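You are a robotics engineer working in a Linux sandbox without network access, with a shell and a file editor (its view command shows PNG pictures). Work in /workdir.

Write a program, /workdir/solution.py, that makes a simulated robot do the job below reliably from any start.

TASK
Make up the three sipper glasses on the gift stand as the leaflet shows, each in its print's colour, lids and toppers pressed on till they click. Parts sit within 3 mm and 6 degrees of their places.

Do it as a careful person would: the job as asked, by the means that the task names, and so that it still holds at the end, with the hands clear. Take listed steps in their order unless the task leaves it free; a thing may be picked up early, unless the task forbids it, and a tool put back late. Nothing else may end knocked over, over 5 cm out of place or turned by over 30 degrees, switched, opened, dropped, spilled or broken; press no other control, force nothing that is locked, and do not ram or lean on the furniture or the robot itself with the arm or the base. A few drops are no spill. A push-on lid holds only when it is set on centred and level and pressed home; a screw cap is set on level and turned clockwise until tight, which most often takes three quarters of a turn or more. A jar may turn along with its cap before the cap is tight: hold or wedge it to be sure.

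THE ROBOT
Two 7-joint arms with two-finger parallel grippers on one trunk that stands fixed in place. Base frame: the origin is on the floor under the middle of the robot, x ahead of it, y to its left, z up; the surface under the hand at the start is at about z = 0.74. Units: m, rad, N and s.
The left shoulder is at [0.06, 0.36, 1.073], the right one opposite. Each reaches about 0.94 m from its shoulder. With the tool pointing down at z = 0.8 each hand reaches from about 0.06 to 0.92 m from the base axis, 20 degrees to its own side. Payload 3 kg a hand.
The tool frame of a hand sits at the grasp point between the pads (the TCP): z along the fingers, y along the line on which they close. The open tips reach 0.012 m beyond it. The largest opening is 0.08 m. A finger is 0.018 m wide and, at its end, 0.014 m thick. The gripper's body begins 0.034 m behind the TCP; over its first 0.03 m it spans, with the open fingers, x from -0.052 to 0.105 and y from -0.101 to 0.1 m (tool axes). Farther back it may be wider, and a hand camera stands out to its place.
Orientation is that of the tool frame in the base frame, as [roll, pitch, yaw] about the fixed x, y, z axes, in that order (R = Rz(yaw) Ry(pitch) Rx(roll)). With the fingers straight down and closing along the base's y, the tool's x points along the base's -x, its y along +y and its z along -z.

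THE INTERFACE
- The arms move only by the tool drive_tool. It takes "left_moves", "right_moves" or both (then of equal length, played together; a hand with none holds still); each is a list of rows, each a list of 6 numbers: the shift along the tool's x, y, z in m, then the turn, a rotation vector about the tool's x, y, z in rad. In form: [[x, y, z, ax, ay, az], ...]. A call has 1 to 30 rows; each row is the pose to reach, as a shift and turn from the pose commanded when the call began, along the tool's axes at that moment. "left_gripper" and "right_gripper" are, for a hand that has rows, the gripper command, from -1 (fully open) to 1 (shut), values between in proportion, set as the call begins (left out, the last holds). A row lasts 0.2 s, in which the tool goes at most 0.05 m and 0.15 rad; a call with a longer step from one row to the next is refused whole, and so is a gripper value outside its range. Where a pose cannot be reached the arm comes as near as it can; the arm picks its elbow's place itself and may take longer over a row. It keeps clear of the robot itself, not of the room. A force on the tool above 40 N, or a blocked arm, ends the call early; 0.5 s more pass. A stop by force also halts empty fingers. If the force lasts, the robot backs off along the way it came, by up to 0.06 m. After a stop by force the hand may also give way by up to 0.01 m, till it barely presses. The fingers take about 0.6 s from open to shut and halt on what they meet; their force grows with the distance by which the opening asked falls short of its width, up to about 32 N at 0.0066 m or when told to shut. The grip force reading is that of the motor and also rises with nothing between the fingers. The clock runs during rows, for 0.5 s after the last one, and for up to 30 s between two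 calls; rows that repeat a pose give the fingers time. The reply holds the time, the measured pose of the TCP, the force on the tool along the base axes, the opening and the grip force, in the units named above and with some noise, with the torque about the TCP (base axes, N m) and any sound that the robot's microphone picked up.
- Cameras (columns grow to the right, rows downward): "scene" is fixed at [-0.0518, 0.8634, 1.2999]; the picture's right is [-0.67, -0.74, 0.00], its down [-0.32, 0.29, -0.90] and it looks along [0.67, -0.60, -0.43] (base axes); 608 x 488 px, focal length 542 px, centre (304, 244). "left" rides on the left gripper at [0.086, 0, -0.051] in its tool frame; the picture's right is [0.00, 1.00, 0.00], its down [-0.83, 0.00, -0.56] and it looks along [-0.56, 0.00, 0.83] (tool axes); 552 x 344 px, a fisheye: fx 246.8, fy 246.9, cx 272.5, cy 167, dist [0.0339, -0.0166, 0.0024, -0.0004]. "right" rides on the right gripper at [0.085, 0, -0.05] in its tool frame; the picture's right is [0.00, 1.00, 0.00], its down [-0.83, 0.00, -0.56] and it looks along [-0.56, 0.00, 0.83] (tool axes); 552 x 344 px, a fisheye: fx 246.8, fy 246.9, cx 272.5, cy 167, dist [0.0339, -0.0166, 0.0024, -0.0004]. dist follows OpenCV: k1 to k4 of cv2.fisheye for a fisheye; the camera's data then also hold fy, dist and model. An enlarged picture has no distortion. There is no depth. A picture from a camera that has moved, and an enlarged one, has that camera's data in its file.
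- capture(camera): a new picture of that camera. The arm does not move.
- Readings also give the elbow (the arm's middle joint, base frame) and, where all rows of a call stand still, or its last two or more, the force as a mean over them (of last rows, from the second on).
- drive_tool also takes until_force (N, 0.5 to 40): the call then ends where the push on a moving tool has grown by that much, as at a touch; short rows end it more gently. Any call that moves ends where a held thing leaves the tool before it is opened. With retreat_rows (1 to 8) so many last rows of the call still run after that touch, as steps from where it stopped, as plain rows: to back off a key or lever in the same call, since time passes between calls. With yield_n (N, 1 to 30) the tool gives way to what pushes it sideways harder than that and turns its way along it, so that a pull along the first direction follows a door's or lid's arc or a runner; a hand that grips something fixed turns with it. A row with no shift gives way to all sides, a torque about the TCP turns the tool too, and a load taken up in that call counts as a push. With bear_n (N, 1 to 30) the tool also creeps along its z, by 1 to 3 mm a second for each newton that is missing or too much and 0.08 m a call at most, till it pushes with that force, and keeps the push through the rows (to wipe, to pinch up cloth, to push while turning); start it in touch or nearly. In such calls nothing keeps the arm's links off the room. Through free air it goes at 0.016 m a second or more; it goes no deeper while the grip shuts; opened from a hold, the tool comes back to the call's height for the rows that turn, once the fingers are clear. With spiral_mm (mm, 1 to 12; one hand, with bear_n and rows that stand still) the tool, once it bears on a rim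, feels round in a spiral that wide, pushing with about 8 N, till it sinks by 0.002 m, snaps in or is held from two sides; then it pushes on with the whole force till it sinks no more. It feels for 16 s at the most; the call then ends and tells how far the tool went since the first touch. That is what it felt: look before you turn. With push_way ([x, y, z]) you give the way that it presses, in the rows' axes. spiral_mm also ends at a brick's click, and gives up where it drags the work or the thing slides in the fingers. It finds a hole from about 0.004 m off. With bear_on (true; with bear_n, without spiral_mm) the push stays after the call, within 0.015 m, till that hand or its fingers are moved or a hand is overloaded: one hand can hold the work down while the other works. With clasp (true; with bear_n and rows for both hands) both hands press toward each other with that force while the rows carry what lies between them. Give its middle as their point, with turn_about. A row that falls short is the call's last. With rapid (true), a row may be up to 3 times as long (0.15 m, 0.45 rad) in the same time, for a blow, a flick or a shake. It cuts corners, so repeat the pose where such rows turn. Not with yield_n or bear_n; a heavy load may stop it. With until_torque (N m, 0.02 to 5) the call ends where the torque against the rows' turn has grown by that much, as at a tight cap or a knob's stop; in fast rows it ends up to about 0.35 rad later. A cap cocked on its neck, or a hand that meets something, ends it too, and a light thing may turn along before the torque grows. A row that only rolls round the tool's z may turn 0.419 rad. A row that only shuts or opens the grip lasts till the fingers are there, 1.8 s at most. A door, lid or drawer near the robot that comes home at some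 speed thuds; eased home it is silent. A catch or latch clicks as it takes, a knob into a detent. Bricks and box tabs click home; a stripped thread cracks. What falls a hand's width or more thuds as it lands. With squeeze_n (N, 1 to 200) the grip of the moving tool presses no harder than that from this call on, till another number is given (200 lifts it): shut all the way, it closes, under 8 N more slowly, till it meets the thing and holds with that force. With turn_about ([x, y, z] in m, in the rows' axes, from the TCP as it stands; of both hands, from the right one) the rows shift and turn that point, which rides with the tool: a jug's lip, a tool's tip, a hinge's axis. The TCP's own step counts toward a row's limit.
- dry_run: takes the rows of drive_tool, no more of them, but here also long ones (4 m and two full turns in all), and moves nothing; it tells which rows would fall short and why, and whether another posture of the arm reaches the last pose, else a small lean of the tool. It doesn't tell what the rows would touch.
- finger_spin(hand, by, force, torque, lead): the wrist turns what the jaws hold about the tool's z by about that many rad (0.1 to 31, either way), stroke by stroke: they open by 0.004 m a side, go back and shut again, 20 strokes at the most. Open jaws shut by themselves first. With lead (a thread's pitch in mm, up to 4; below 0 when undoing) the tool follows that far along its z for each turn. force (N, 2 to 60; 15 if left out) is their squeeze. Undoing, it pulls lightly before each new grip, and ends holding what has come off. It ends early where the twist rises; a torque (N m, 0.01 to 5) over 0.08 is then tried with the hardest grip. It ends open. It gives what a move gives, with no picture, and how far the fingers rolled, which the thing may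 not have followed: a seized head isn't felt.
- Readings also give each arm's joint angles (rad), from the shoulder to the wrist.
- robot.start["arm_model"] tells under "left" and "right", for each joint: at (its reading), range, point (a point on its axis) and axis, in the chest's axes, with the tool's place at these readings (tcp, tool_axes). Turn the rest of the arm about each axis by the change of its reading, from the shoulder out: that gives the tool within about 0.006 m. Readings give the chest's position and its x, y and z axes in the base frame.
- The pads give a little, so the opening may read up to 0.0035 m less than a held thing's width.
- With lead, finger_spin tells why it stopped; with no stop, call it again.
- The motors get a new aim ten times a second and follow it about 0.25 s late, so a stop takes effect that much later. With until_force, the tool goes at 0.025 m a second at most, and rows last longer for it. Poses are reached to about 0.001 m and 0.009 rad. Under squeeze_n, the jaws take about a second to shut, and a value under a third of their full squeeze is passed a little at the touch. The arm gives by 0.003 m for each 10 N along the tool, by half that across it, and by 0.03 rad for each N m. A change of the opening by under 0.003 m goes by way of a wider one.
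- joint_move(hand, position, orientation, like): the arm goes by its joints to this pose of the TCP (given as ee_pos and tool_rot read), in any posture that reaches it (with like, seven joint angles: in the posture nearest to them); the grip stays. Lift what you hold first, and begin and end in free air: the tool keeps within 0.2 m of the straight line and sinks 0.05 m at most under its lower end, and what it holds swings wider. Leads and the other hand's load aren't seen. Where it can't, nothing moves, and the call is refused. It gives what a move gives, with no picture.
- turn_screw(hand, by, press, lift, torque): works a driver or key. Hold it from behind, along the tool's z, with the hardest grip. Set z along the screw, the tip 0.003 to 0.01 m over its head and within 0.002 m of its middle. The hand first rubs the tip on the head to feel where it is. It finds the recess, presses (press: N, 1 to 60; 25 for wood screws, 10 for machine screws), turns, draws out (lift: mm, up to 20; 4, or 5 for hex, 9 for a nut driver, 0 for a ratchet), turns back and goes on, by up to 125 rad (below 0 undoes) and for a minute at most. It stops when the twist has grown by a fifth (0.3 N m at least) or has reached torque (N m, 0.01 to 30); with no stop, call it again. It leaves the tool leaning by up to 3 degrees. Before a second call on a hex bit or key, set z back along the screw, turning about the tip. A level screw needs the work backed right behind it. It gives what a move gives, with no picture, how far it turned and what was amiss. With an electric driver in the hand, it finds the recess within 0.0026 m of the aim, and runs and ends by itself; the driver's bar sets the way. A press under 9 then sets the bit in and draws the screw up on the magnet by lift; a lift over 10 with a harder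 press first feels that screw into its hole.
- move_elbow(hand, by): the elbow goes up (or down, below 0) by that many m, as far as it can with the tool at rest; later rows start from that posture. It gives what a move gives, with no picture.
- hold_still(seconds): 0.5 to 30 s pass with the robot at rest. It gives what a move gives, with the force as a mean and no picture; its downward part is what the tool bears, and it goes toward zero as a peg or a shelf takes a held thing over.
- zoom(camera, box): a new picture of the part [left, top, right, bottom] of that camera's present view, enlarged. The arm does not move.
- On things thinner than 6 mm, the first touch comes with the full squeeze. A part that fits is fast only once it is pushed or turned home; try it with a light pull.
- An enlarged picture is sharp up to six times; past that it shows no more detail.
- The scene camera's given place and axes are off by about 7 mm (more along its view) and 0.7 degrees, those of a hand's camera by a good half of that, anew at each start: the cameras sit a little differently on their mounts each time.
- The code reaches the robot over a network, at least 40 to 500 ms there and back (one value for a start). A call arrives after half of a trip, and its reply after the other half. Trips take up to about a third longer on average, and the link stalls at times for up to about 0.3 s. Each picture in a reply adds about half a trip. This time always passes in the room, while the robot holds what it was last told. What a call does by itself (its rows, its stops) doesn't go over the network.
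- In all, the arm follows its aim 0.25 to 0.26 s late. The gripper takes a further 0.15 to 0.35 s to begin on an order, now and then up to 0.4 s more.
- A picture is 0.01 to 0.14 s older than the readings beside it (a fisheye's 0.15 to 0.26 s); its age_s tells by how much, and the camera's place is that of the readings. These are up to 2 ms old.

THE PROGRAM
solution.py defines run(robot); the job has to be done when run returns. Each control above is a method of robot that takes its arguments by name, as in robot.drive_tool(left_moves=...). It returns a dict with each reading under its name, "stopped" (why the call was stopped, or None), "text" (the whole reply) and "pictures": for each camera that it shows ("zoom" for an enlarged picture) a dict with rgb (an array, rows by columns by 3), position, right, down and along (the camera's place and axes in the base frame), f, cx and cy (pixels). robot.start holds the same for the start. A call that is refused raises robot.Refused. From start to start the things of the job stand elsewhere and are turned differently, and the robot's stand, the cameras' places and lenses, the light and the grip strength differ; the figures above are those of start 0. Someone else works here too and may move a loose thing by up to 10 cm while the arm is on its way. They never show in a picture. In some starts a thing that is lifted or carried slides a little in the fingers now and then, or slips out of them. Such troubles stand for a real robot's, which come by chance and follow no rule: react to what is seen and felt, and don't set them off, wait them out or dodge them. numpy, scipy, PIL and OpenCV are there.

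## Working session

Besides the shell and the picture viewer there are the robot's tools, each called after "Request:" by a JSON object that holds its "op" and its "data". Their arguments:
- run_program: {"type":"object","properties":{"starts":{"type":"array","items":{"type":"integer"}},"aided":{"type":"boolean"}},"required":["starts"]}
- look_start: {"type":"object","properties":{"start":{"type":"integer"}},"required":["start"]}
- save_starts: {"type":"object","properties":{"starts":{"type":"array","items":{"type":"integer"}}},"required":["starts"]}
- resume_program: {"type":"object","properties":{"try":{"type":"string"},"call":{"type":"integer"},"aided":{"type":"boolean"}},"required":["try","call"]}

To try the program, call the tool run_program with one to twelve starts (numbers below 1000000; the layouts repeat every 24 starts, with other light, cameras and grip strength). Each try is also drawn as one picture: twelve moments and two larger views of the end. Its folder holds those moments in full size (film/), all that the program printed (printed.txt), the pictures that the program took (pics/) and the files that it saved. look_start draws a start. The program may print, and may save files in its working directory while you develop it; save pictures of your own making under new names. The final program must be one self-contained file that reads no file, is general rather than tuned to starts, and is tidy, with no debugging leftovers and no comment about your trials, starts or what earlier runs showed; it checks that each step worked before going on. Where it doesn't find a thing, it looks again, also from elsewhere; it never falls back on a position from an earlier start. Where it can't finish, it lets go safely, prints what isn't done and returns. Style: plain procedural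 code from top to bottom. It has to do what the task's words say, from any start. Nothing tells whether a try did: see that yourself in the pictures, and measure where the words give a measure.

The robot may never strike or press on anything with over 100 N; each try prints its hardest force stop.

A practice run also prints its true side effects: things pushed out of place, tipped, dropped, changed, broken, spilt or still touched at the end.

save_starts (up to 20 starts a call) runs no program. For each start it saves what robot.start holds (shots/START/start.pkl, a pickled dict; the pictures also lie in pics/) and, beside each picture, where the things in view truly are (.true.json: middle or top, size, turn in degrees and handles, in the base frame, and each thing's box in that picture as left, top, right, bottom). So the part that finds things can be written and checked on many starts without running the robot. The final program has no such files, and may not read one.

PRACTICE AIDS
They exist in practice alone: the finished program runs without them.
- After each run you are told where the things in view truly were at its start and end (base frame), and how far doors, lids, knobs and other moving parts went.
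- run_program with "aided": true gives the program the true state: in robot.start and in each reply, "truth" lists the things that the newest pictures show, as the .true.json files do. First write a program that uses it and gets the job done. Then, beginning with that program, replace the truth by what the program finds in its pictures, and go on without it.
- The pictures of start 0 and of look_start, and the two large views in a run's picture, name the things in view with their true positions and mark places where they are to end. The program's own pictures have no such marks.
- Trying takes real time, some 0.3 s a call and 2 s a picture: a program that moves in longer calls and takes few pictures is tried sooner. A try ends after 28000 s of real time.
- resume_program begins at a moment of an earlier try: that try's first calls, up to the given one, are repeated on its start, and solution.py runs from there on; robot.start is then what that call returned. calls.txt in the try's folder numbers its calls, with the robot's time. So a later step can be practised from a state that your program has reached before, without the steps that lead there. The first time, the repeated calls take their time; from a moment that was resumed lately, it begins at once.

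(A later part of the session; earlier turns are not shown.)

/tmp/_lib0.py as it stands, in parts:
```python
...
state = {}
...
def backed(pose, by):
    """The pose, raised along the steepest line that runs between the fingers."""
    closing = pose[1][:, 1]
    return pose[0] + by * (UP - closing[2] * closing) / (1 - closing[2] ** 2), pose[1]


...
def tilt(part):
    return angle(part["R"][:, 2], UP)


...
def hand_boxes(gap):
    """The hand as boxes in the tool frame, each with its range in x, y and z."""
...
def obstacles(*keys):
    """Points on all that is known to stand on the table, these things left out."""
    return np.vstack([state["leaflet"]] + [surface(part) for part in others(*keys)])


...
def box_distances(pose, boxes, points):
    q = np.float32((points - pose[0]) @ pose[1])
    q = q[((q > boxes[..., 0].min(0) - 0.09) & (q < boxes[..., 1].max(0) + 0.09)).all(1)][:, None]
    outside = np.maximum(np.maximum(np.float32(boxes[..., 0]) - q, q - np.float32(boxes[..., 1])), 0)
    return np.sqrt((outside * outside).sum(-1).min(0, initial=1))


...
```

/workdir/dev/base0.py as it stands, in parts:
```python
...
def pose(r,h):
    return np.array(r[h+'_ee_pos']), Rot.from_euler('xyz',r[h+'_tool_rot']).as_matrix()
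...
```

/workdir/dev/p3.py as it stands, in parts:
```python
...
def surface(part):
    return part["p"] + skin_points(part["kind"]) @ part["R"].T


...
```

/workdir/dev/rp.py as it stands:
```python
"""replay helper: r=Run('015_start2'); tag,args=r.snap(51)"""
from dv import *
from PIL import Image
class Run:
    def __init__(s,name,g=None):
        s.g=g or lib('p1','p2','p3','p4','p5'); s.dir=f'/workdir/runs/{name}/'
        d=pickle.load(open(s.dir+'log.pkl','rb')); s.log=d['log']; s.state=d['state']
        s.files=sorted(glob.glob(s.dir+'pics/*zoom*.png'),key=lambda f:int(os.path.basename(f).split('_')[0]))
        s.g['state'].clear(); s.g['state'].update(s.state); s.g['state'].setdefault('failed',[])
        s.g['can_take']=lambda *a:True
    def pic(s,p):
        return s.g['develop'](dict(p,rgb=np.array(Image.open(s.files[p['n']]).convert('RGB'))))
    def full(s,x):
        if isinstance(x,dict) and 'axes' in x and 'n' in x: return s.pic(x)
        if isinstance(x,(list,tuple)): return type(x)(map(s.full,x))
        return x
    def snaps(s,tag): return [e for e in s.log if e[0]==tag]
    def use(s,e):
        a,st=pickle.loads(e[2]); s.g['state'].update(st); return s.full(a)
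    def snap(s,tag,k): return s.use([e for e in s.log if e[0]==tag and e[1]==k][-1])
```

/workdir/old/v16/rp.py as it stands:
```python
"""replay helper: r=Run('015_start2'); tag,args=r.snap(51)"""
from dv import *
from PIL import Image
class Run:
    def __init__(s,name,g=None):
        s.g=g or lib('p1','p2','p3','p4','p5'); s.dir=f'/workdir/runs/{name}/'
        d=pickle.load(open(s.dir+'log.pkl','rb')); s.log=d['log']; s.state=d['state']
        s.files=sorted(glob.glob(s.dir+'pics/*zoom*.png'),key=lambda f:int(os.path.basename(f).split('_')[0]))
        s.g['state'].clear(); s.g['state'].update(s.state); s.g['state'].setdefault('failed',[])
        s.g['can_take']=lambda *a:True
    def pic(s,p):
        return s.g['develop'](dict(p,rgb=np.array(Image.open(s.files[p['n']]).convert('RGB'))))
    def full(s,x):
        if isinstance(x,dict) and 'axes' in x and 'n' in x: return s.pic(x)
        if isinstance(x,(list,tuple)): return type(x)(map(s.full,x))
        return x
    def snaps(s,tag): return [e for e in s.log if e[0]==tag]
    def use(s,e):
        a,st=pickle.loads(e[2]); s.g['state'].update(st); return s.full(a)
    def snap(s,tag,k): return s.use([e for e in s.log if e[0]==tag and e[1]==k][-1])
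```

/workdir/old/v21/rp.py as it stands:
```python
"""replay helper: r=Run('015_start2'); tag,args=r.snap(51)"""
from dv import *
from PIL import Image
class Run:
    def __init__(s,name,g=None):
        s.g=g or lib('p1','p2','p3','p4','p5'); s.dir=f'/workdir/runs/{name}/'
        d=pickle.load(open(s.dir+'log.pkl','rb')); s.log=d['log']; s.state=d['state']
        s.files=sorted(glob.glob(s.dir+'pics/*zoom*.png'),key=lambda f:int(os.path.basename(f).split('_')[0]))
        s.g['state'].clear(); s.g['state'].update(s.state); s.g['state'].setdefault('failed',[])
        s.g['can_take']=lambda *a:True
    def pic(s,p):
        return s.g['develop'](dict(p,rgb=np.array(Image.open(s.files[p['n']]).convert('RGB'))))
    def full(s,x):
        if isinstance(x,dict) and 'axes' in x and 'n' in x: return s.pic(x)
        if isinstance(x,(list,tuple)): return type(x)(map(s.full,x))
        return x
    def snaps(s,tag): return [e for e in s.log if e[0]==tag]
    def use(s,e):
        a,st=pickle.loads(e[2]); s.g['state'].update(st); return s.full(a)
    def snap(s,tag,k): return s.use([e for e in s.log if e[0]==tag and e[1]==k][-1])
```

Request:
{"op": "run_program", "data": {"starts": [0,7,8,10,25,27], "aided": true}}

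```text
start 0: the program ran to its end; ended at 1370 s after 771 calls; force stops 0; side effects: none; picture: runs/022_start0/film.png
truly, at the start (base frame, m): gift stand middle [0.61, 0.184, 0.749], turned -92.0 degrees; purple glass boot middle [0.514, 0.532, 0.76], turned -149.0 degrees; sipper glass middle [0.633, 0.629, 0.783], turned 149.0 degrees; purple straw middle [0.732, -0.156, 0.815], turned 3.0 degrees; pink glass boot middle [0.876, 0.575, 0.751], turned -132.0 degrees; sipper glass middle [0.666, 0.5, 0.792], turned -128.0 degrees; pink straw middle [0.553, -0.165, 0.815], turned 3.0 degrees; yellow glass boot middle [0.463, 0.351, 0.757], turned -117.0 degrees; sipper glass middle [0.743, 0.273, 0.783], turned -153.0 degrees; yellow straw middle [0.642, -0.161, 0.815], turned 3.0 degrees; purple sipper lid middle [0.439, 0.024, 0.749], turned 77.0 degrees; purple straw topper middle [0.559, 0.016, 0.758], turned 54.0 degrees; pink sipper lid middle [0.512, 0.107, 0.749], turned 73.0 degrees; pink straw topper middle [0.497, -0.142, 0.752], turned 45.0 degrees; yellow sipper lid middle [0.693, -0.255, 0.749], turned 171.0 degrees; yellow straw topper middle [0.516, -0.185, 0.758], turned 111.0 degrees
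truly, at the end (base frame, m): gift stand middle [0.61, 0.184, 0.749], turned -92.0 degrees; purple glass boot middle [0.613, 0.267, 0.763], turned 175.0 degrees; sipper glass middle [0.612, 0.267, 0.798], turned 132.0 degrees; purple straw middle [0.611, 0.267, 0.826], turned 16.0 degrees; pink glass boot middle [0.609, 0.185, 0.763], turned -149.0 degrees; sipper glass middle [0.609, 0.185, 0.798], turned -174.0 degrees; pink straw middle [0.609, 0.185, 0.826], turned 32.0 degrees; yellow glass boot middle [0.607, 0.103, 0.763], turned -76.0 degrees; sipper glass middle [0.607, 0.103, 0.798], turned 176.0 degrees; yellow straw middle [0.606, 0.103, 0.826], turned 32.0 degrees; purple sipper lid middle [0.612, 0.267, 0.843], turned 102.0 degrees; purple straw topper middle [0.612, 0.268, 0.891], turned -33.0 degrees; pink sipper lid middle [0.609, 0.185, 0.843], turned 33.0 degrees; pink straw topper middle [0.609, 0.185, 0.891], turned -92.0 degrees; yellow sipper lid middle [0.607, 0.103, 0.843], turned 143.0 degrees; yellow straw topper middle [0.607, 0.103, 0.891], turned 148.0 degrees

start 7: the program ran to its end; ended at 1526 s after 932 calls; force stops 0; side effects: masking tape was pushed out of place; picture: runs/022_start7/film.png
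truly, at the start (base frame, m): gift stand middle [0.817, 0.185, 0.749], turned -98.0 degrees; purple glass boot middle [0.904, 0.541, 0.751], turned 0.0 degrees; sipper glass middle [0.578, 0.608, 0.783], turned 174.0 degrees; purple straw middle [0.786, -0.175, 0.815], turned 0.0 degrees; pink glass boot middle [0.566, 0.249, 0.751], turned -7.0 degrees; sipper glass middle [0.617, 0.472, 0.792], turned -117.0 degrees; pink straw middle [0.606, -0.175, 0.815], turned 0.0 degrees; yellow glass boot middle [0.601, 0.349, 0.757], turned -77.0 degrees; sipper glass middle [0.702, 0.3, 0.765], turned 4.0 degrees; yellow straw middle [0.696, -0.175, 0.815], turned 0.0 degrees; purple sipper lid middle [0.55, -0.028, 0.755], turned -49.0 degrees; purple straw topper middle [0.612, -0.119, 0.758], turned -88.0 degrees; pink sipper lid middle [0.669, 0.005, 0.758], turned 122.0 degrees; pink straw topper middle [0.825, -0.062, 0.758], turned -147.0 degrees; yellow sipper lid middle [0.587, 0.077, 0.749], turned -174.0 degrees; yellow straw topper middle [0.68, -0.331, 0.749], turned 127.0 degrees
truly, at the end (base frame, m): gift stand middle [0.817, 0.185, 0.749], turned -98.0 degrees; purple glass boot middle [0.829, 0.266, 0.763], turned 20.0 degrees; sipper glass middle [0.829, 0.265, 0.798], turned 165.0 degrees; purple straw middle [0.829, 0.265, 0.826], turned 21.0 degrees; pink glass boot middle [0.817, 0.185, 0.763], turned -16.0 degrees; sipper glass middle [0.817, 0.186, 0.798], turned -171.0 degrees; pink straw middle [0.817, 0.186, 0.826], turned 155.0 degrees; yellow glass boot middle [0.805, 0.104, 0.763], turned -58.0 degrees; sipper glass middle [0.805, 0.104, 0.798], turned 136.0 degrees; yellow straw middle [0.804, 0.104, 0.826], turned 6.0 degrees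; purple sipper lid middle [0.829, 0.265, 0.843], turned -172.0 degrees; purple straw topper middle [0.829, 0.265, 0.891], turned -39.0 degrees; pink sipper lid middle [0.817, 0.186, 0.843], turned 125.0 degrees; pink straw topper middle [0.817, 0.186, 0.891], turned -158.0 degrees; yellow sipper lid middle [0.805, 0.104, 0.843], turned -168.0 degrees; yellow straw topper middle [0.804, 0.104, 0.891], turned -159.0 degrees

start 8: the program ran to its end; ended at 1104 s after 655 calls; force stops 0; side effects: none; picture: runs/022_start8/film.png
truly, at the start (base frame, m): gift stand middle [0.723, 0.165, 0.749], turned -63.0 degrees; purple glass boot middle [0.94, 0.415, 0.751], turned 149.0 degrees; sipper glass middle [0.67, 0.34, 0.783], turned -91.0 degrees; purple straw middle [0.786, -0.175, 0.815], turned 0.0 degrees; pink glass boot middle [0.77, 0.562, 0.758], turned 164.0 degrees; sipper glass middle [0.512, 0.59, 0.783], turned -32.0 degrees; pink straw middle [0.606, -0.175, 0.815], turned 0.0 degrees; yellow glass boot middle [0.747, 0.391, 0.76], turned 111.0 degrees; sipper glass middle [0.584, 0.414, 0.792], turned -156.0 degrees; yellow straw middle [0.696, -0.175, 0.815], turned 0.0 degrees; purple sipper lid middle [0.713, -0.129, 0.758], turned 0.0 degrees; purple straw topper middle [0.586, 0.104, 0.749], turned -113.0 degrees; pink sipper lid middle [0.534, -0.048, 0.749], turned -5.0 degrees; pink straw topper middle [0.863, -0.065, 0.749], turned -20.0 degrees; yellow sipper lid middle [0.632, -0.255, 0.749], turned -58.0 degrees; yellow straw topper middle [0.851, 0.052, 0.749], turned -180.0 degrees
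truly, at the end (base frame, m): gift stand middle [0.723, 0.165, 0.749], turned -63.0 degrees; purple glass boot middle [0.685, 0.238, 0.763], turned 150.0 degrees; sipper glass middle [0.685, 0.239, 0.798], turned -109.0 degrees; purple straw middle [0.685, 0.239, 0.826], turned 12.0 degrees; pink glass boot middle [0.722, 0.164, 0.763], turned -144.0 degrees; sipper glass middle [0.721, 0.164, 0.798], turned -78.0 degrees; pink straw middle [0.721, 0.164, 0.826], turned 27.0 degrees; yellow glass boot middle [0.759, 0.092, 0.763], turned 81.0 degrees; sipper glass middle [0.759, 0.092, 0.798], turned -174.0 degrees; yellow straw middle [0.759, 0.092, 0.826], turned 13.0 degrees; purple sipper lid middle [0.685, 0.239, 0.843], turned 79.0 degrees; purple straw topper middle [0.685, 0.239, 0.891], turned -122.0 degrees; pink sipper lid middle [0.721, 0.164, 0.843], turned 17.0 degrees; pink straw topper middle [0.723, 0.165, 0.891], turned -2.0 degrees; yellow sipper lid middle [0.759, 0.092, 0.843], turned -124.0 degrees; yellow straw topper middle [0.759, 0.092, 0.891], turned -123.0 degrees

start 10: the program ran to its end; ended at 1079 s after 654 calls; force stops 0; side effects: none; picture: runs/022_start10/film.png
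truly, at the start (base frame, m): gift stand middle [0.599, 0.18, 0.749], turned 117.0 degrees; purple glass boot middle [0.547, 0.381, 0.76], turned 103.0 degrees; sipper glass middle [0.629, 0.463, 0.792], turned 26.0 degrees; purple straw middle [0.797, -0.165, 0.815], turned 4.0 degrees; pink glass boot middle [0.852, 0.409, 0.751], turned 159.0 degrees; sipper glass middle [0.576, 0.579, 0.783], turned 7.0 degrees; pink straw middle [0.618, -0.176, 0.815], turned 4.0 degrees; yellow glass boot middle [0.757, 0.232, 0.751], turned -120.0 degrees; sipper glass middle [0.659, 0.594, 0.783], turned 96.0 degrees; yellow straw middle [0.708, -0.171, 0.815], turned 4.0 degrees; purple sipper lid middle [0.797, 0.1, 0.749], turned 77.0 degrees; purple straw topper middle [0.726, 0.066, 0.749], turned 118.0 degrees; pink sipper lid middle [0.776, -0.273, 0.749], turned 159.0 degrees; pink straw topper middle [0.803, 0.01, 0.758], turned 18.0 degrees; yellow sipper lid middle [0.591, -0.09, 0.758], turned 93.0 degrees; yellow straw topper middle [0.665, -0.312, 0.749], turned 18.0 degrees
truly, at the end (base frame, m): gift stand middle [0.599, 0.18, 0.749], turned 117.0 degrees; purple glass boot middle [0.636, 0.106, 0.763], turned 70.0 degrees; sipper glass middle [0.635, 0.107, 0.798], turned -6.0 degrees; purple straw middle [0.635, 0.107, 0.826], turned 15.0 degrees; pink glass boot middle [0.599, 0.18, 0.763], turned -129.0 degrees; sipper glass middle [0.599, 0.18, 0.798], turned -41.0 degrees; pink straw middle [0.598, 0.181, 0.826], turned 14.0 degrees; yellow glass boot middle [0.561, 0.252, 0.763], turned -123.0 degrees; sipper glass middle [0.562, 0.252, 0.798], turned 49.0 degrees; yellow straw middle [0.562, 0.252, 0.826], turned 30.0 degrees; purple sipper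 lid middle [0.635, 0.107, 0.843], turned 90.0 degrees; purple straw topper middle [0.635, 0.107, 0.891], turned -123.0 degrees; pink sipper lid middle [0.599, 0.18, 0.843], turned 148.0 degrees; pink straw topper middle [0.598, 0.18, 0.891], turned -63.0 degrees; yellow sipper lid middle [0.561, 0.252, 0.843], turned 135.0 degrees; yellow straw topper middle [0.562, 0.252, 0.891], turned 57.0 degrees

start 25: the program ran to its end; ended at 2507 s after 1297 calls; force stops 0; side effects: none; picture: runs/022_start25/film.png
truly, at the start (base frame, m): gift stand middle [0.705, 0.213, 0.749], turned -94.0 degrees; purple glass boot middle [0.715, 0.387, 0.758], turned 95.0 degrees; sipper glass middle [0.805, 0.278, 0.783], turned 76.0 degrees; purple straw middle [0.786, -0.175, 0.815], turned 0.0 degrees; pink glass boot middle [0.652, 0.511, 0.76], turned -79.0 degrees; sipper glass middle [0.565, 0.309, 0.783], turned 173.0 degrees; pink straw middle [0.606, -0.175, 0.815], turned 0.0 degrees; yellow glass boot middle [0.575, 0.107, 0.751], turned 2.0 degrees; sipper glass middle [0.597, 0.626, 0.783], turned -12.0 degrees; yellow straw middle [0.696, -0.175, 0.815], turned 0.0 degrees; purple sipper lid middle [0.659, -0.02, 0.758], turned -112.0 degrees; purple straw topper middle [0.867, 0.101, 0.749], turned 155.0 degrees; pink sipper lid middle [0.577, -0.262, 0.749], turned -122.0 degrees; pink straw topper middle [0.845, -0.087, 0.749], turned -28.0 degrees; yellow sipper lid middle [0.751, -0.263, 0.749], turned -42.0 degrees; yellow straw topper middle [0.535, -0.008, 0.749], turned -55.0 degrees
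truly, at the end (base frame, m): gift stand middle [0.705, 0.213, 0.749], turned -94.0 degrees; purple glass boot middle [0.711, 0.295, 0.763], turned 162.0 degrees; sipper glass middle [0.712, 0.295, 0.798], turned 100.0 degrees; purple straw middle [0.786, -0.175, 0.815], turned 0.0 degrees; pink glass boot middle [0.705, 0.214, 0.763], turned -41.0 degrees; sipper glass middle [0.705, 0.214, 0.798], turned 132.0 degrees; pink straw middle [0.606, -0.175, 0.815], turned 0.0 degrees; yellow glass boot middle [0.699, 0.131, 0.763], turned -17.0 degrees; sipper glass middle [0.699, 0.131, 0.798], turned -76.0 degrees; yellow straw middle [0.696, -0.175, 0.815], turned 0.0 degrees; purple sipper lid middle [0.712, 0.295, 0.843], turned 48.0 degrees; purple straw topper middle [0.772, 0.471, 0.758], turned -165.0 degrees; pink sipper lid middle [0.695, 0.135, 0.849], turned -174.0 degrees; pink straw topper middle [0.845, -0.087, 0.749], turned -28.0 degrees; yellow sipper lid middle [0.751, -0.263, 0.749], turned -42.0 degrees; yellow straw topper middle [0.535, -0.008, 0.749], turned -55.0 degrees
Not done: the pink lid is not in its place.
Not done: the yellow lid is not in its place.
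Not done: the purple straw is not in its place.
Not done: the pink straw is not in its place.
Not done: the yellow straw is not in its place.
Not done: the purple topper is not in its place.
Not done: the pink topper is not in its place.
Not done: the yellow topper is not in its place.

start 27: the program ran to its end; ended at 1880 s after 1264 calls; force stops 0; side effects: none; picture: runs/022_start27/film.png
truly, at the start (base frame, m): gift stand middle [0.785, 0.153, 0.749], turned 104.0 degrees; purple glass boot middle [0.584, 0.44, 0.755], turned 174.0 degrees; sipper glass middle [0.745, 0.471, 0.792], turned -30.0 degrees; purple straw middle [0.836, -0.225, 0.815], turned 0.0 degrees; pink glass boot middle [0.839, 0.435, 0.76], turned 35.0 degrees; sipper glass middle [0.647, 0.559, 0.783], turned 4.0 degrees; pink straw middle [0.656, -0.225, 0.815], turned 0.0 degrees; yellow glass boot middle [0.63, 0.306, 0.758], turned 171.0 degrees; sipper glass middle [0.828, 0.576, 0.783], turned 29.0 degrees; yellow straw middle [0.746, -0.225, 0.815], turned 0.0 degrees; purple sipper lid middle [0.621, 0.08, 0.749], turned -77.0 degrees; purple straw topper middle [0.586, -0.186, 0.749], turned -101.0 degrees; pink sipper lid middle [0.661, -0.083, 0.758], turned 32.0 degrees; pink straw topper middle [0.683, -0.32, 0.749], turned 17.0 degrees; yellow sipper lid middle [0.795, -0.36, 0.749], turned -167.0 degrees; yellow straw topper middle [0.688, -0.017, 0.749], turned 83.0 degrees
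truly, at the end (base frame, m): gift stand middle [0.785, 0.153, 0.749], turned 105.0 degrees; purple glass boot middle [0.806, 0.073, 0.763], turned 153.0 degrees; sipper glass middle [0.807, 0.073, 0.798], turned -45.0 degrees; purple straw middle [0.806, 0.073, 0.826], turned 165.0 degrees; pink glass boot middle [0.785, 0.153, 0.763], turned 50.0 degrees; sipper glass middle [0.784, 0.153, 0.798], turned -25.0 degrees; pink straw middle [0.784, 0.153, 0.826], turned 45.0 degrees; yellow glass boot middle [0.764, 0.232, 0.763], turned -58.0 degrees; sipper glass middle [0.763, 0.232, 0.798], turned -16.0 degrees; yellow straw middle [0.763, 0.233, 0.826], turned 15.0 degrees; purple sipper lid middle [0.807, 0.073, 0.843], turned -56.0 degrees; purple straw topper middle [0.807, 0.073, 0.891], turned -75.0 degrees; pink sipper lid middle [0.784, 0.153, 0.843], turned 69.0 degrees; pink straw topper middle [0.784, 0.153, 0.891], turned 45.0 degrees; yellow sipper lid middle [0.763, 0.232, 0.843], turned -100.0 degrees; yellow straw topper middle [0.763, 0.232, 0.891], turned 162.0 degrees
```

```bash
cd /workdir; head -1 runs/022_start25/log.txt | cut -c1-80; sed -n '33,48p' /tmp/top.txt | cut -c1-90; for s in 7 25 27; do echo "== $s"; W=170 ./an 022 $s 60 | grep -v mount; done
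```

```text
layout 1 /workdir/runs/022_start25 {('boot', 'purple'): 0.5, ('boot', 'pink'): 0
top - 14:18:59 up  2:06,  0 users,  load average: 3.21, 1.08, 0.56
Tasks: 103 total, 5 running, 98 sleep, 0 d-sleep, 0 stopped, 0 zombie
%Cpu(s):100.0 us,  0.0 sy,  0.0 ni,  0.0 id,  0.0 wa,  0.0 hi,  0.0 si,  0.0 st 
MiB Mem :   3984.8 total,   2353.1 free,   1476.3 used,    383.8 buff/cache     
MiB Swap:      0.0 total,      0.0 free,      0.0 used.   2508.5 avail Mem 

  PID USER      PR  NI    VIRT    RES    SHR S  %CPU  %MEM     TIME+ COMMAND
 2312 agent     20   0  640176 259184  61188 R  84.6   6.4   0:14.07 python3.13
 2292 agent     20   0  638296 257024  60884 R  32.9   6.3   0:12.26 python3.13
 2296 agent     20   0  638288 257304  61100 R  32.9   6.3   0:18.18 python3.13
 2308 agent     20   0  638292 257184  61004 R  32.9   6.3   0:15.65 python3.13
    1 root      10 -10   72848  18968  10148 S   0.0   0.5   0:26.98 process_a+
    2 root      20   0       0      0      0 S   0.0   0.0   0:00.00 kthreadd
    3 root      20   0       0      0      0 S   0.0   0.0   0:00.00 pool_work+
    4 root       0 -20       0      0      0 I   0.0   0.0   0:00.00 kworker/R+
    5 root       0 -20       0      0      0 I   0.0   0.0   0:00.00 kworker/R+
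== 7
241 !! grip pur boot sc68 tilt3.6 err[1.3 1.1 0.2]/4 shift [-0.8 0.8 1.6] turn 3.7 d005
394 !! PUSH glass purple False 0.0 [ 0. 1.2 14.2] 
519 !! PUSH glass yellow False 0.0 [-0.8 0.6 13.1] 
773 !! drive: stopped in row 13 left hand: the held thing left the tool; the commanded pose is now the measured one 
776 !! move failed left [0.835 0.214 0.991] [0.726 0.028 0.936] gap 0.0 
776 !! put aside straw pink holds False
814 !! stock [ 0.49 1.18 -0.51 0.682] missing [] s-:64 spi:46/94 sye:58 tpu:57 tpi:53 tye:51
863 ! elbow drive_tool right [0.262 -0.5311 1.2634] [-1. 0.8 1.2 2.3 -2.7 0.7 2.1] [0.623 -0.2095 0.8851]
863 !! leant 73 -6.283]
863 !! drive: stopped in row 22 right hand: the arm was blocked forearm on something outside; the commanded pose is now the measured one 
868 !! move failed right [ 0.622 -0.212 0.876] [ 0.623 -0.21 0.885] gap 0.0069 
868 !! put aside straw pink holds True
868 !! leant 73 -6.283]
868 !! drive: stopped in row 1 right hand: the arm was blocked forearm on something outside; the commanded pose is now the measured one 
869 !! move failed right [ 0.746 -0.175 0.878] [ 0.624 -0.21 0.887] gap 0.0069 
869 !! leant 73 -6.109]
869 !! drive: stopped in row 2 right hand: the arm was blocked forearm on something outside; the commanded pose is now the measured one 
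871 !! move failed right [ 0.586 -0.139 0.877] [ 0.623 -0.207 0.889] gap 0.0069 
871 !! leant 93 -2.793]
871 !! drive: stopped in row 23 right hand: the held thing left the tool; the commanded pose is now the measured one 
877 !! move failed right [0.57 0.13 0.781] [0.569 0.129 0.781] gap 0.0001 
877 ! set down straw pink False tilt 90 [-1.1 -0.8 29.4]
922 !! stock [ 0.49 1.18 -0.51 0.682] missing [] s-:64 spi:52/90 sye:56 tpu:58 tpi:55 tye:51
966 ! elbow drive_tool right [0.2583 -0.5364 1.2625] [-1. 0.8 1.2 2.4 -2.7 0.8 2.1] [0.6153 -0.209 0.8861]
966 !! leant 98 -6.283]
966 !! drive: stopped in row 24 right hand: the arm was blocked forearm on something outside; the commanded pose is now the measured one 
973 !! move failed right [ 0.614 -0.214 0.869] [ 0.615 -0.209 0.886] gap 0.0068 
973 !! put aside straw pink holds True
973 !! leant 73 -6.283]
973 !! drive: stopped in row 3 right hand: the arm was blocked forearm on something outside; the commanded pose is now the measured one 
974 !! move failed right [ 0.747 -0.175 0.879] [ 0.62 -0.207 0.889] gap 0.0068 
974 !! leant 98 -6.283]
974 !! drive: stopped in row 2 right hand: the arm was blocked forearm on something outside; the commanded pose is now the measured one 
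976 !! move failed right [ 0.614 -0.214 0.878] [ 0.621 -0.209 0.889] gap 0.0068 
990 ! set down straw pink True tilt 90 [ 1.3 1.5 -0.9]
1034 !! stock [ 0.49 1.18 -0.51 0.682] missing [] s-:64 spi:54/90 sye:58 tpu:58 tpi:54 tye:50
1081 ! elbow drive_tool right [0.2634 -0.4617 1.3079] [-0.8 0.6 1.1 2.3 -2.5 0.4 2. ] [0.5966 -0.135 0.9108]
1088 !! put aside straw pink holds True
1088 !! leant 73 -6.283]
1088 !! drive: stopped in row 1 right hand: the arm was blocked forearm on something outside; the commanded pose is now the measured one 
1090 !! move failed right [ 0.746 -0.173 0.951] [ 0.597 -0.135 0.912] gap 0.0067 
1090 !! leant 73 -6.283]
1091 !! leant -6.283]
1091 !! drive: stopped in row 3 right hand: the arm was blocked; the commanded pose is now the measured one 
1094 !! move failed right [ 0.592 -0.181 0.923] [ 0.593 -0.164 0.928] gap 0.0067 
1094 !! leant 73 -6.283]
1094 !! drive: stopped in row 3 right hand: the arm was blocked forearm on something outside; the commanded pose is now the measured one 
1095 !! move failed right [0.609 0.09 0.795] [ 0.595 -0.144 0.916] gap 0.0067 
1095 ! set down straw pink False tilt 90 [ 32.1 -264.4 114.7]
1095 !! leant 67 -2.443]
1113 ! set down straw pink True tilt 90 [ 0.7 1.3 -2.9]
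1159 !! stock [ 0.49 1.18 -0.51 0.682] missing [] s-:64 spi:33/90 sye:56 tpu:55 tpi:54 tye:50
1378 ! set down topper pink True tilt 0 [ 0.1 -0.9 0. ]
1468 ! set down topper yellow True tilt 0 [-0.3 -0. 1.6]
1525 ! END 15 pics 170 dry 181 elbow 8 jm 34 MB 428
== 25
283 ! set down topper purple True tilt 0 [0.6 1.4 0.5]
322 !! FORCED DROP boot purple 0.5 [0.718 0.334 0.804]
326 !! move failed left [0.722 0.246 0.798] [0.72 0.296 0.833] gap 0.0 
326 !! put aside boot purple holds False
362 !! stock [ 0.49 1.18 -0.51 0.682] missing [] gpi:82 gpu:79 gye:74 s-:69 lpu:71 lpi:71 lye:72 bpu:49/21 bpi:53 bye:47 spu:68 spi:57 sye:55 tpu:46 tpi:55 tye:54
475 !! FORCED DROP boot pink 0.98 [0.724 0.199 0.81 ]
478 !! move failed left [0.73 0.17 0.8 ] [0.727 0.17 0.83 ] gap 0.0 
478 !! put aside boot pink holds False
514 !! stock [ 0.49 1.18 -0.51 0.682] missing [] gpi:82 gpu:79 gye:74 s-:55 lpu:71 lpi:72 lye:71 bpi:48 bye:46 spu:69 spi:58 sye:55 tpu:45 tpi:55 tye:53
668 !! FORCED DROP glass purple 0.4 [0.804 0.279 0.844]
671 !! move failed left [0.72 0.247 0.864] [0.728 0.251 0.897] gap 0.0002 
671 !! put aside glass purple holds False
752 !! stock [ 0.49 1.18 -0.51 0.682] missing [] gpi:82 gye:74 s-:65 lpu:73 lpi:71 lye:73 spu:69 spi:58 sye:56 tpu:47 tpi:55 tye:55 gpu:80
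830 !! FORCED DROP glass pink 0.95 [0.672 0.187 0.864]
833 !! move failed left [0.69 0.166 0.864] [0.691 0.17 0.896] gap 0.0 
833 !! put aside glass pink holds False
917 !! stock [ 0.49 1.18 -0.51 0.682] missing [] gye:74 s-:65 lpu:72 lpi:71 lye:72 spu:68 spi:58 sye:55 tpu:45 tpi:56 tye:55 gpi:72/89
957 !! pick failed glass pink left 17/-31 > -72/59 boot pink gap 0.061 off [-1. 4.8 31.7] held [-9.1 0. 42.2]
1042 !! stock [ 0.49 1.18 -0.51 0.682] missing [] gye:74 s-:65 lpu:73 lpi:72 lye:73 spu:68 spi:60 sye:55 tpu:45 tpi:55 tye:55 gpi:70/89
1081 !! pick failed glass pink left -162/31 > 17/-59 boot pink gap 0.0615 off [ 0.7 4.5 28. ] held [ 9.7 0. 38.1]
1167 !! stock [ 0.49 1.18 -0.51 0.682] missing [] gye:74 s-:65 lpu:71 lpi:71 lye:72 spu:69 spi:57 sye:56 tpu:45 tpi:55 tye:55 gpi:70/89
1283 !! PUSH glass yellow False 0.0 [-0.2 -0.8 14.5] 
1331 !! FORCED DROP lid purple 0.5 [0.673 0.033 0.868]
1334 !! move failed left [0.725 0.246 0.876] [0.692 0.113 0.907] gap 0.0 
1334 !! put aside lid purple holds False
1370 !! stock [ 0.49 1.18 -0.51 0.682] missing [] s-:65 lpu:57/23 lpi:72 lye:71 spu:69 spi:56 sye:53 tpu:47 tpi:55 tye:55
1487 !! FORCED DROP lid pink 0.95 [0.685 0.108 0.885]
1491 !! move failed left [0.702 0.165 0.885] [0.701 0.164 0.916] gap 0.0001 
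1491 !! put aside lid pink holds False
1527 !! stock [ 0.49 1.18 -0.51 0.682] missing [lid pink] s-:65 lye:72 spu:68 spi:58 sye:57 tpu:48 tpi:56 tye:54
1592 !! stock [ 0.49 1.18 -0.506 0.682] missing [] s-:65 lpi:21/68 lye:57 spu:70 spi:60 sye:55 tpu:50 tpi:55 tye:57
1618 !! no job lid pink
1655 !! stock [ 0.49 1.18 -0.51 0.682] missing [lid pink] s-:65 lye:72 spu:66 spi:56 sye:56 tpu:47 tpi:54 tye:55
1722 !! stock [ 0.49 1.18 -0.506 0.682] missing [] s-:65 lpi:27/80 lye:57 spu:70 spi:60 sye:55 tpu:51 tpi:56 tye:56
1750 !! no job lid pink
1787 !! stock [ 0.49 1.18 -0.51 0.682] missing [lid pink] s-:65 lye:72 spu:69 spi:58 sye:57 tpu:48 tpi:54 tye:55
1852 !! stock [ 0.49 1.18 -0.506 0.682] missing [] s-:65 lpi:25/78 lye:57 spu:70 spi:59 sye:55 tpu:50 tpi:55 tye:57
1875 !! no job lid pink
1911 !! stock [ 0.49 1.18 -0.51 0.682] missing [lid pink] s-:65 lye:72 spu:68 spi:58 sye:56 tpu:47 tpi:55 tye:54
1974 !! stock [ 0.49 1.18 -0.506 0.682] missing [] s-:65 lpi:26/80 lye:56 spu:69 spi:60 sye:56 tpu:50 tpi:54 tye:57
2000 !! no job lid pink
2037 !! stock [ 0.49 1.18 -0.51 0.682] missing [lid pink] s-:65 lye:74 spu:69 spi:61 sye:56 tpu:46 tpi:56 tye:55
2101 !! stock [ 0.49 1.18 -0.506 0.682] missing [] s-:65 lpi:24/76 lye:55 spu:69 spi:60 sye:55 tpu:51 tpi:55 tye:58
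2125 !! no job lid pink
2161 !! stock [ 0.49 1.18 -0.51 0.682] missing [lid pink] s-:65 lye:71 spu:69 spi:57 sye:55 tpu:48 tpi:55 tye:55
2222 !! stock [ 0.49 1.18 -0.506 0.682] missing [] s-:65 lpi:22/68 lye:57 spu:70 spi:59 sye:55 tpu:50 tpi:56 tye:56
2246 !! no job lid pink
2284 !! stock [ 0.49 1.18 -0.51 0.682] missing [lid pink] s-:65 lye:72 spu:69 spi:60 sye:55 tpu:46 tpi:56 tye:55
2350 !! stock [ 0.49 1.18 -0.506 0.682] missing [] s-:65 lpi:22/68 lye:58 spu:68 spi:60 sye:53 tpu:49 tpi:54 tye:54
2375 !! no job lid pink
2412 !! stock [ 0.49 1.18 -0.51 0.682] missing [lid pink] s-:65 lye:71 spu:67 spi:56 sye:56 tpu:47 tpi:54 tye:54
2480 !! stock [ 0.49 1.18 -0.506 0.682] missing [] s-:65 lpi:26/76 lye:57 spu:69 spi:60 sye:54 tpu:51 tpi:54 tye:56
2507 ! END 7 pics 335 dry 204 elbow 5 jm 64 MB 556
== 27
547 !! PUSH lid purple False 0.0 [ 1.8 -0.7 2. ] 
549 !! grip pur lid sc74 tilt4.4 err[0.7 0.4 0.3]/4 shift [-0.6 -0. 0.1] turn 4.6 d039
659 ! set down lid yellow True tilt 0 [ 0.2 -0.4 -0.6]
741 !! FORCED DROP straw purple 0.5 [ 0.825 -0.08 0.901]
744 !! move failed right [0.807 0.121 0.995] [ 0.82 -0.035 0.975] gap 0.0 
744 !! put aside straw purple holds False
787 !! stock [ 0.542 1.232 -0.554 0.634] missing [] s-:54 spu:43/94 spi:58 sye:62 tpu:56 tpi:49 tye:50
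873 ! set down straw purple True tilt 90 [-0.1 0.1 3.9]
906 ! elbow drive_tool right [0.3563 -0.4443 1.177] [-0.5 1.1 0.7 1.3 0.3 1. -1.8] [0.8004 -0.2163 0.8888]
923 !! PUSH straw purple False 0.0 [-0.4 0. 29.4] 
930 !! PUSH straw purple False 0.0 [ 0.9 -0.3 29.4] 
938 !! PUSH straw purple False 1.0 [-0.4 0.3 29.6] 
946 !! PUSH straw purple False -1.0 [-0.3 -0.2 29.5] 
950 !! grip pur straw sc69 tilt1.7 err[ 1.1 4.4 -3.6]/2 shift [-0.1 0.2 3.3] turn 1.7 d067
958 !! PUSH straw purple False 0.0 [ 0.1 -0. 27.8] 
966 !! PUSH straw purple False 2.0 [-0.4 1.6 27.5] 
974 !! PUSH straw purple False -2.0 [-0.1 -1.9 27.6] 
986 !! PUSH straw purple False 0.0 [ 0.8 0.2 26.5] 
994 !! PUSH straw purple False 3.0 [ 0.4 2.7 26.9] 
1002 !! PUSH straw purple False -3.0 [ 0.2 -2.9 27. ] 
1010 !! PUSH straw purple False 1.5 [ 0.3 1.2 27.2] 
1018 !! PUSH straw purple False -1.5 [ 0.3 -1.7 27.1] 
1018 !! put aside straw purple holds True
1030 !! PUSH straw purple False 0.0 [-0.2 0.4 28. ] 
1038 !! PUSH straw purple False 0.0 [-0.2 -1. 27.4] 
1046 !! PUSH straw purple False 1.0 [ 0.9 0.5 27.5] 
1053 !! PUSH straw purple False -1.0 [-0.4 -0.1 27.8] 
1066 !! PUSH straw purple False 0.0 [ 0.4 -0.3 27.6] 
1074 !! PUSH straw purple False 2.0 [-0.3 2.9 27.7] 
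1082 !! PUSH straw purple False -2.0 [ 0.1 -2.8 27.4] 
1094 !! PUSH straw purple False 0.0 [-0.3 -0.7 27.2] 
1102 !! PUSH straw purple False 3.0 [ 1.2 3. 27.2] 
1110 !! PUSH straw purple False -3.0 [ 0.4 -3.1 27.3] 
1118 !! PUSH straw purple False 1.5 [-0.8 0.5 26.4] 
1126 !! PUSH straw purple False -1.5 [-0.4 -2.9 26.6] 
1138 ! set down straw purple True tilt 90 [-0.1 1.1 -4.7]
1183 !! stock [ 0.542 1.232 -0.554 0.63 ] missing [] s-:54 spu:55/90 spi:56 sye:62 tpu:55 tpi:49 tye:36/164
1446 !! FORCED DROP topper purple 0.5 [ 0.696 -0.063 0.827]
1449 !! move failed left [0.846 0.104 0.936] [ 0.726 -0.029 0.902] gap 0.0 
1449 !! put aside topper purple holds False
1485 !! stock [ 0.542 1.232 -0.554 0.634] missing [] s-:54 tpu:55 tpi:49 tye:51
1580 !! FORCED DROP topper pink 0.85 [ 0.641 -0.014 0.783]
1583 !! move failed right [0.63 0.069 0.783] [0.63 0.062 0.813] gap 0.0 
1583 ! set down topper pink False tilt 0 [ 0.3 -7. 58.3]
1583 !! put aside topper pink holds False
1626 !! stock [ 0.542 1.232 -0.554 0.63 ] missing [] s-:54 tpi:49 tye:50
1717 !! drive: thud
1718 !! FORCED DROP topper yellow 0.99 [0.793 0.236 0.922]
1721 !! move failed left [0.804 0.262 0.92 ] [0.802 0.264 0.949] gap 0.0001 
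1721 !! put aside topper yellow holds False
1758 !! stock [ 0.542 1.232 -0.554 0.634] missing [] s-:54 tye:56/179
1805 !! grip yel topper sc60 tilt110.4 err[0.2 0.1 1.1]/110 shift [ 0.1 0.9 -1.2] turn 3.6 d129
1812 ! set down topper yellow True tilt 110 [-0.2 0.1 0.3]
1835 !! examine left yel topper sc38 tilt61.1 err[ 1. 0.6 -0.7]/61 moved 11.6 d131
1860 !! grip yel topper sc34 tilt3.1 err[0.4 1. 1.2]/3 shift [ 2.7 0.7 -1.7] turn 3.1 d132
1879 ! END 15 pics 217 dry 245 elbow 5 jm 38 MB 424
```

View /workdir/runs/022_start7/film.png

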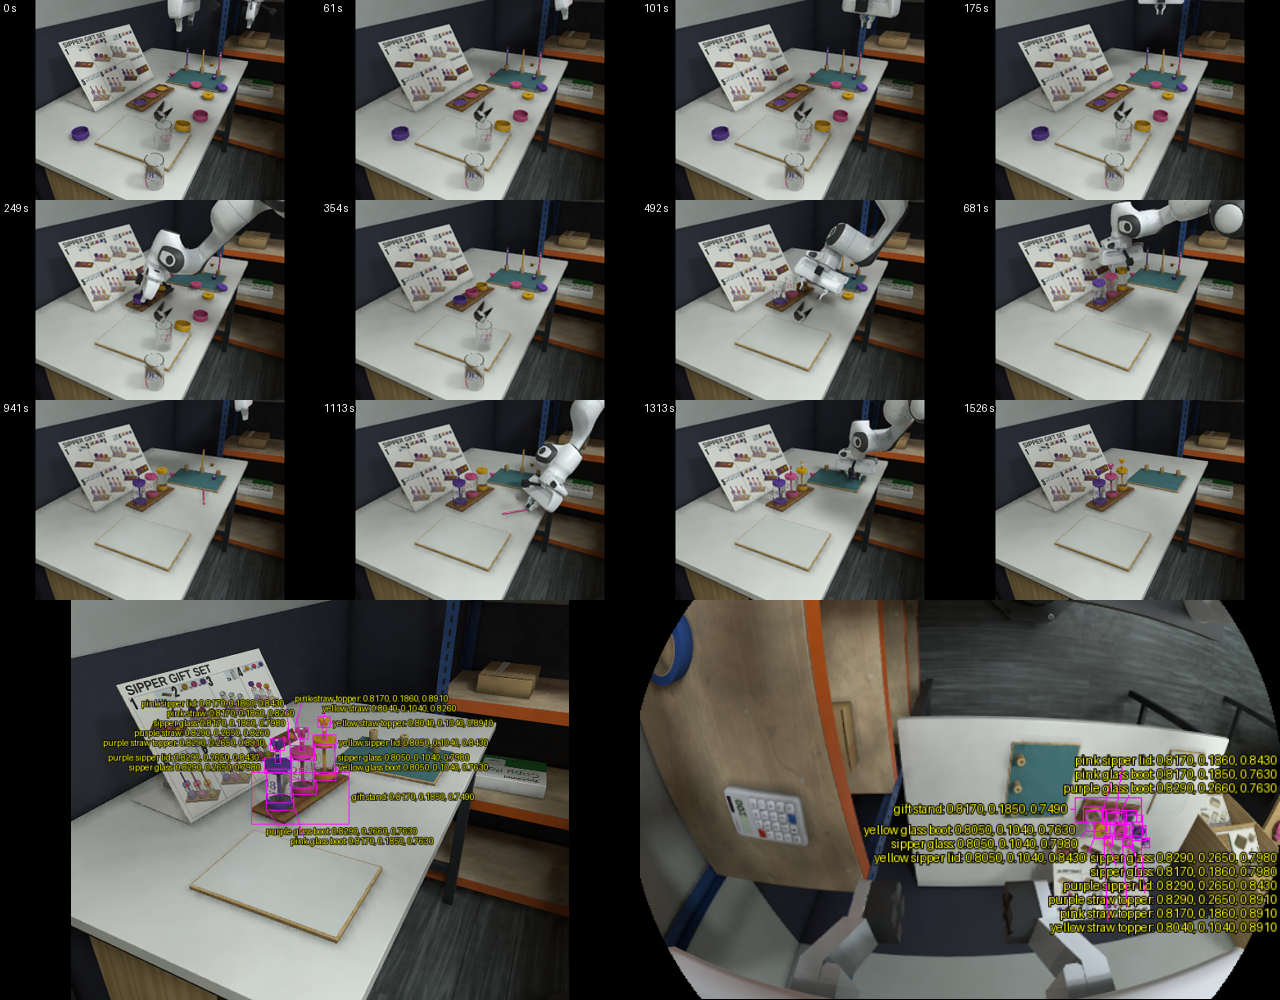

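```bash
cd /workdir && awk '$2>=787 && $2<=925' runs/022_start27/log.txt | cut -c1-150 | grep -v elbow; awk '$2>=1183 && $2<=1290' runs/022_start27/log.txt | cut -c1-150 | grep picked; cat > /tmp/t.py <<'E'
from rp import *
r=Run('022_start25'); g=r.g; globals().update({k:v for k,v in g.items() if k!='state'}); state=g['state']
for e in r.snaps('job'):
    job,=r.use(e)
    if job['key']!=('glass','pink') or tilt(state['things'][job['key']])<45: continue
    part=state['things'][job['key']]; pose=job['pose']; gap=.0608
    print(pose[0],pose[1][:,2],pose[1][:,1],part['p'],part['R'][:,2])
    for dz in (0,.01,.02,.03,.04):
        P=backed(pose,dz)
        print(dz,'self',(box_distances(P,hand_boxes(gap),surface(part))*1000).round(0),'others',(box_distances(P,hand_boxes(gap),obstacles(job['key']))*1000).round(0))
E
./py /tmp/t.py; ls runs/022_start27/d05[6-9]* runs/022_start27/d06[0-7]*
```

```text
1121  787 !! stock [ 0.542  1.232 -0.554  0.634] missing [] s-:54 spu:43/94 spi:58 sye:62 tpu:56 tpi:49 tye:50
1121  787 PICK ('straw', 'purple') 
1170  835   examine right pur straw sc42 tilt95.2 err[ 0.8  1.1 -1.3]/95 moved 5.0 d057
1232  859   picked ('straw', 'purple') right -88/-14 > 84/-19 rest90 gap 0.0063 off [ 0.5 -0.1  0.1] held [0.9 0.  7. ]
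1244  867   grip pur straw sc32 tilt90.5 err[ 2.2  0.8 -0.6]/91 shift [-0.2  2.3 -0.6] turn 0.4 d058
1249  871   grip pur straw sc29 tilt89.5 err[ 2.4  0.5 -0.6]/90 shift [-0.   0.1  0.3] turn 0.2 d059
1252  873 !  set down ('straw', 'purple') True tilt 90 [-0.1  0.1  3.9]
1254  876 PICK ('straw', 'purple') 
1273  895   examine right pur straw sc65 tilt90.4 err[ 1.7  1.  -0.8]/90 moved 2.3 d060
1283  906   picked ('straw', 'purple') right 84/40 > -80/-49 ('holder', 'purple') gap 0.0066 off [ 0.8 -0.3  1.4] held [-8.   0.  10.6]
1295  915   grip pur straw sc67 tilt2.5 err[ 0.4  1.7 -1.9]/0 shift [ 1.1 -0.8  2.1] turn 2.7 d061
1295  915   support - holder sc85 tilt0.5 at [ 0.837 -0.223  0.765] shift [-0.5  1.1  0.4] d062
1300  918   support - holder sc71 tilt0.7 at [ 0.836 -0.224  0.765] shift [-0.4 -1.   0.7] d063
1305  923 !! PUSH ('straw', 'purple') False 0.0 [-0.4  0.  29.4] 
1309  925   support - holder sc77 tilt0.7 at [ 0.836 -0.224  0.765] shift [ 0.1  0.2 -0.2] d064
1666 1232   picked ('straw', 'purple') right -76/40 > 0/-49 ('lid', 'purple') gap 0.0068 off [ 0.5  0.1 -0.1] held [34.9  0.  45.2]
1729 1288   picked ('straw', 'pink') left -29/-9 > -13/-10 ('lid', 'pink') gap 0.0069 off [-0.3 -0.9 -0.6] held [ 5.9  0.  56.5]
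[0.5352 0.3492 0.7652] [ 0.5204 -0.028  -0.8535] [-0.2333  0.9568 -0.1736] [0.5633 0.3561 0.7651] [-0.9716 -0.2367  0.0012]
0 self [ 6. 14. 19.  6. 14. 19.  6. 32. 30. 75. 51. 72.] others [136. 149. 157. 111. 120. 126. 127. 139. 131. 219. 203. 166.]
0.01 self [ 6. 15. 22.  6. 15. 22. 14. 40. 40. 75. 56. 80.] others [138. 152. 160. 113. 124. 130. 133. 140. 132. 221. 207. 166.]
0.02 self [ 6. 19. 27.  6. 19. 27. 23. 49. 50. 75. 62. 89.] others [140. 155. 163. 116. 128. 135. 133. 141. 133. 223. 211. 170.]
0.03 self [ 9. 24. 33.  9. 24. 33. 32. 58. 60. 76. 69. 98.] others [165. 179. 187. 127. 136. 139. 133. 144. 136. 235. 216. 174.]
0.04 self [ 15.  31.  40.  15.  31.  40.  41.  67.  70.  79.  77. 107.] others [170. 183. 190. 131. 137. 140. 134. 147. 139. 238. 217. 179.]
[0.5353 0.3492 0.7655] [ 0.5206 -0.0279 -0.8533] [ 0.2334 -0.9567  0.1736] [0.5635 0.356  0.7654] [-0.9715 -0.2369  0.0009]
0 self [ 6. 14. 19.  6. 14. 19.  6. 32. 34. 57. 50. 72.] others [111. 120. 126. 136. 149. 157. 127. 139. 180. 113. 139. 163.]
0.01 self [ 6. 15. 22.  6. 15. 22. 14. 40. 36. 67. 60. 80.] others [113. 124. 130. 137. 152. 160. 133. 140. 183. 116. 142. 166.]
0.02 self [ 6. 19. 27.  6. 19. 27. 23. 49. 40. 77. 71. 89.] others [116. 128. 135. 140. 155. 163. 133. 141. 187. 121. 146. 170.]
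0.03 self [ 9. 24. 33.  9. 24. 33. 32. 58. 46. 88. 81. 98.] others [127. 136. 139. 165. 179. 187. 133. 144. 195. 126. 151. 174.]
0.04 self [ 15.  31.  40.  15.  31.  40.  41.  67.  53.  98.  91. 107.] others [130. 136. 139. 170. 183. 190. 134. 147. 195. 132. 156. 179.]
[0.5351 0.3493 0.7654] [ 0.7431  0.1817 -0.644 ] [ 0.2375 -0.9714 -0.    ] [0.5632 0.3562 0.7653] [-0.9714 -0.2375  0.0016]
0 self [ 6. 14. 18.  6. 14. 18.  7. 33. 40. 64. 47. 73.] others [109. 121. 128. 148. 165. 174. 127. 150. 180. 135. 161. 189.]
0.01 self [ 6. 14. 20.  6. 14. 20. 14. 40. 40. 74. 56. 80.] others [112. 124. 131. 160. 176. 185. 132. 155. 181. 138. 163. 190.]
0.02 self [ 6. 17. 23.  6. 17. 23. 20. 46. 40. 84. 66. 86.] others [121. 131. 137. 166. 181. 189. 137. 161. 187. 142. 165. 192.]
0.03 self [ 9. 22. 29.  9. 22. 29. 27. 53. 42. 94. 75. 93.] others [127. 137. 143. 166. 181. 189. 142. 162. 196. 146. 169. 195.]
0.04 self [ 15.  28.  35.  15.  28.  35.  33.  59.  46. 104.  85.  99.] others [127. 137. 143. 166. 181. 189. 146. 163. 197. 151. 173. 197.]
runs/022_start27/d056_examine.jpg
runs/022_start27/d057_examine.jpg
runs/022_start27/d058_grip.jpg
runs/022_start27/d059_grip.jpg
runs/022_start27/d060_examine.jpg
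runs/022_start27/d061_grip.jpg
runs/022_start27/d062_support.jpg
runs/022_start27/d063_support.jpg
runs/022_start27/d064_support.jpg
runs/022_start27/d065_support.jpg
runs/022_start27/d066_support.jpg
runs/022_start27/d067_grip.jpg
```

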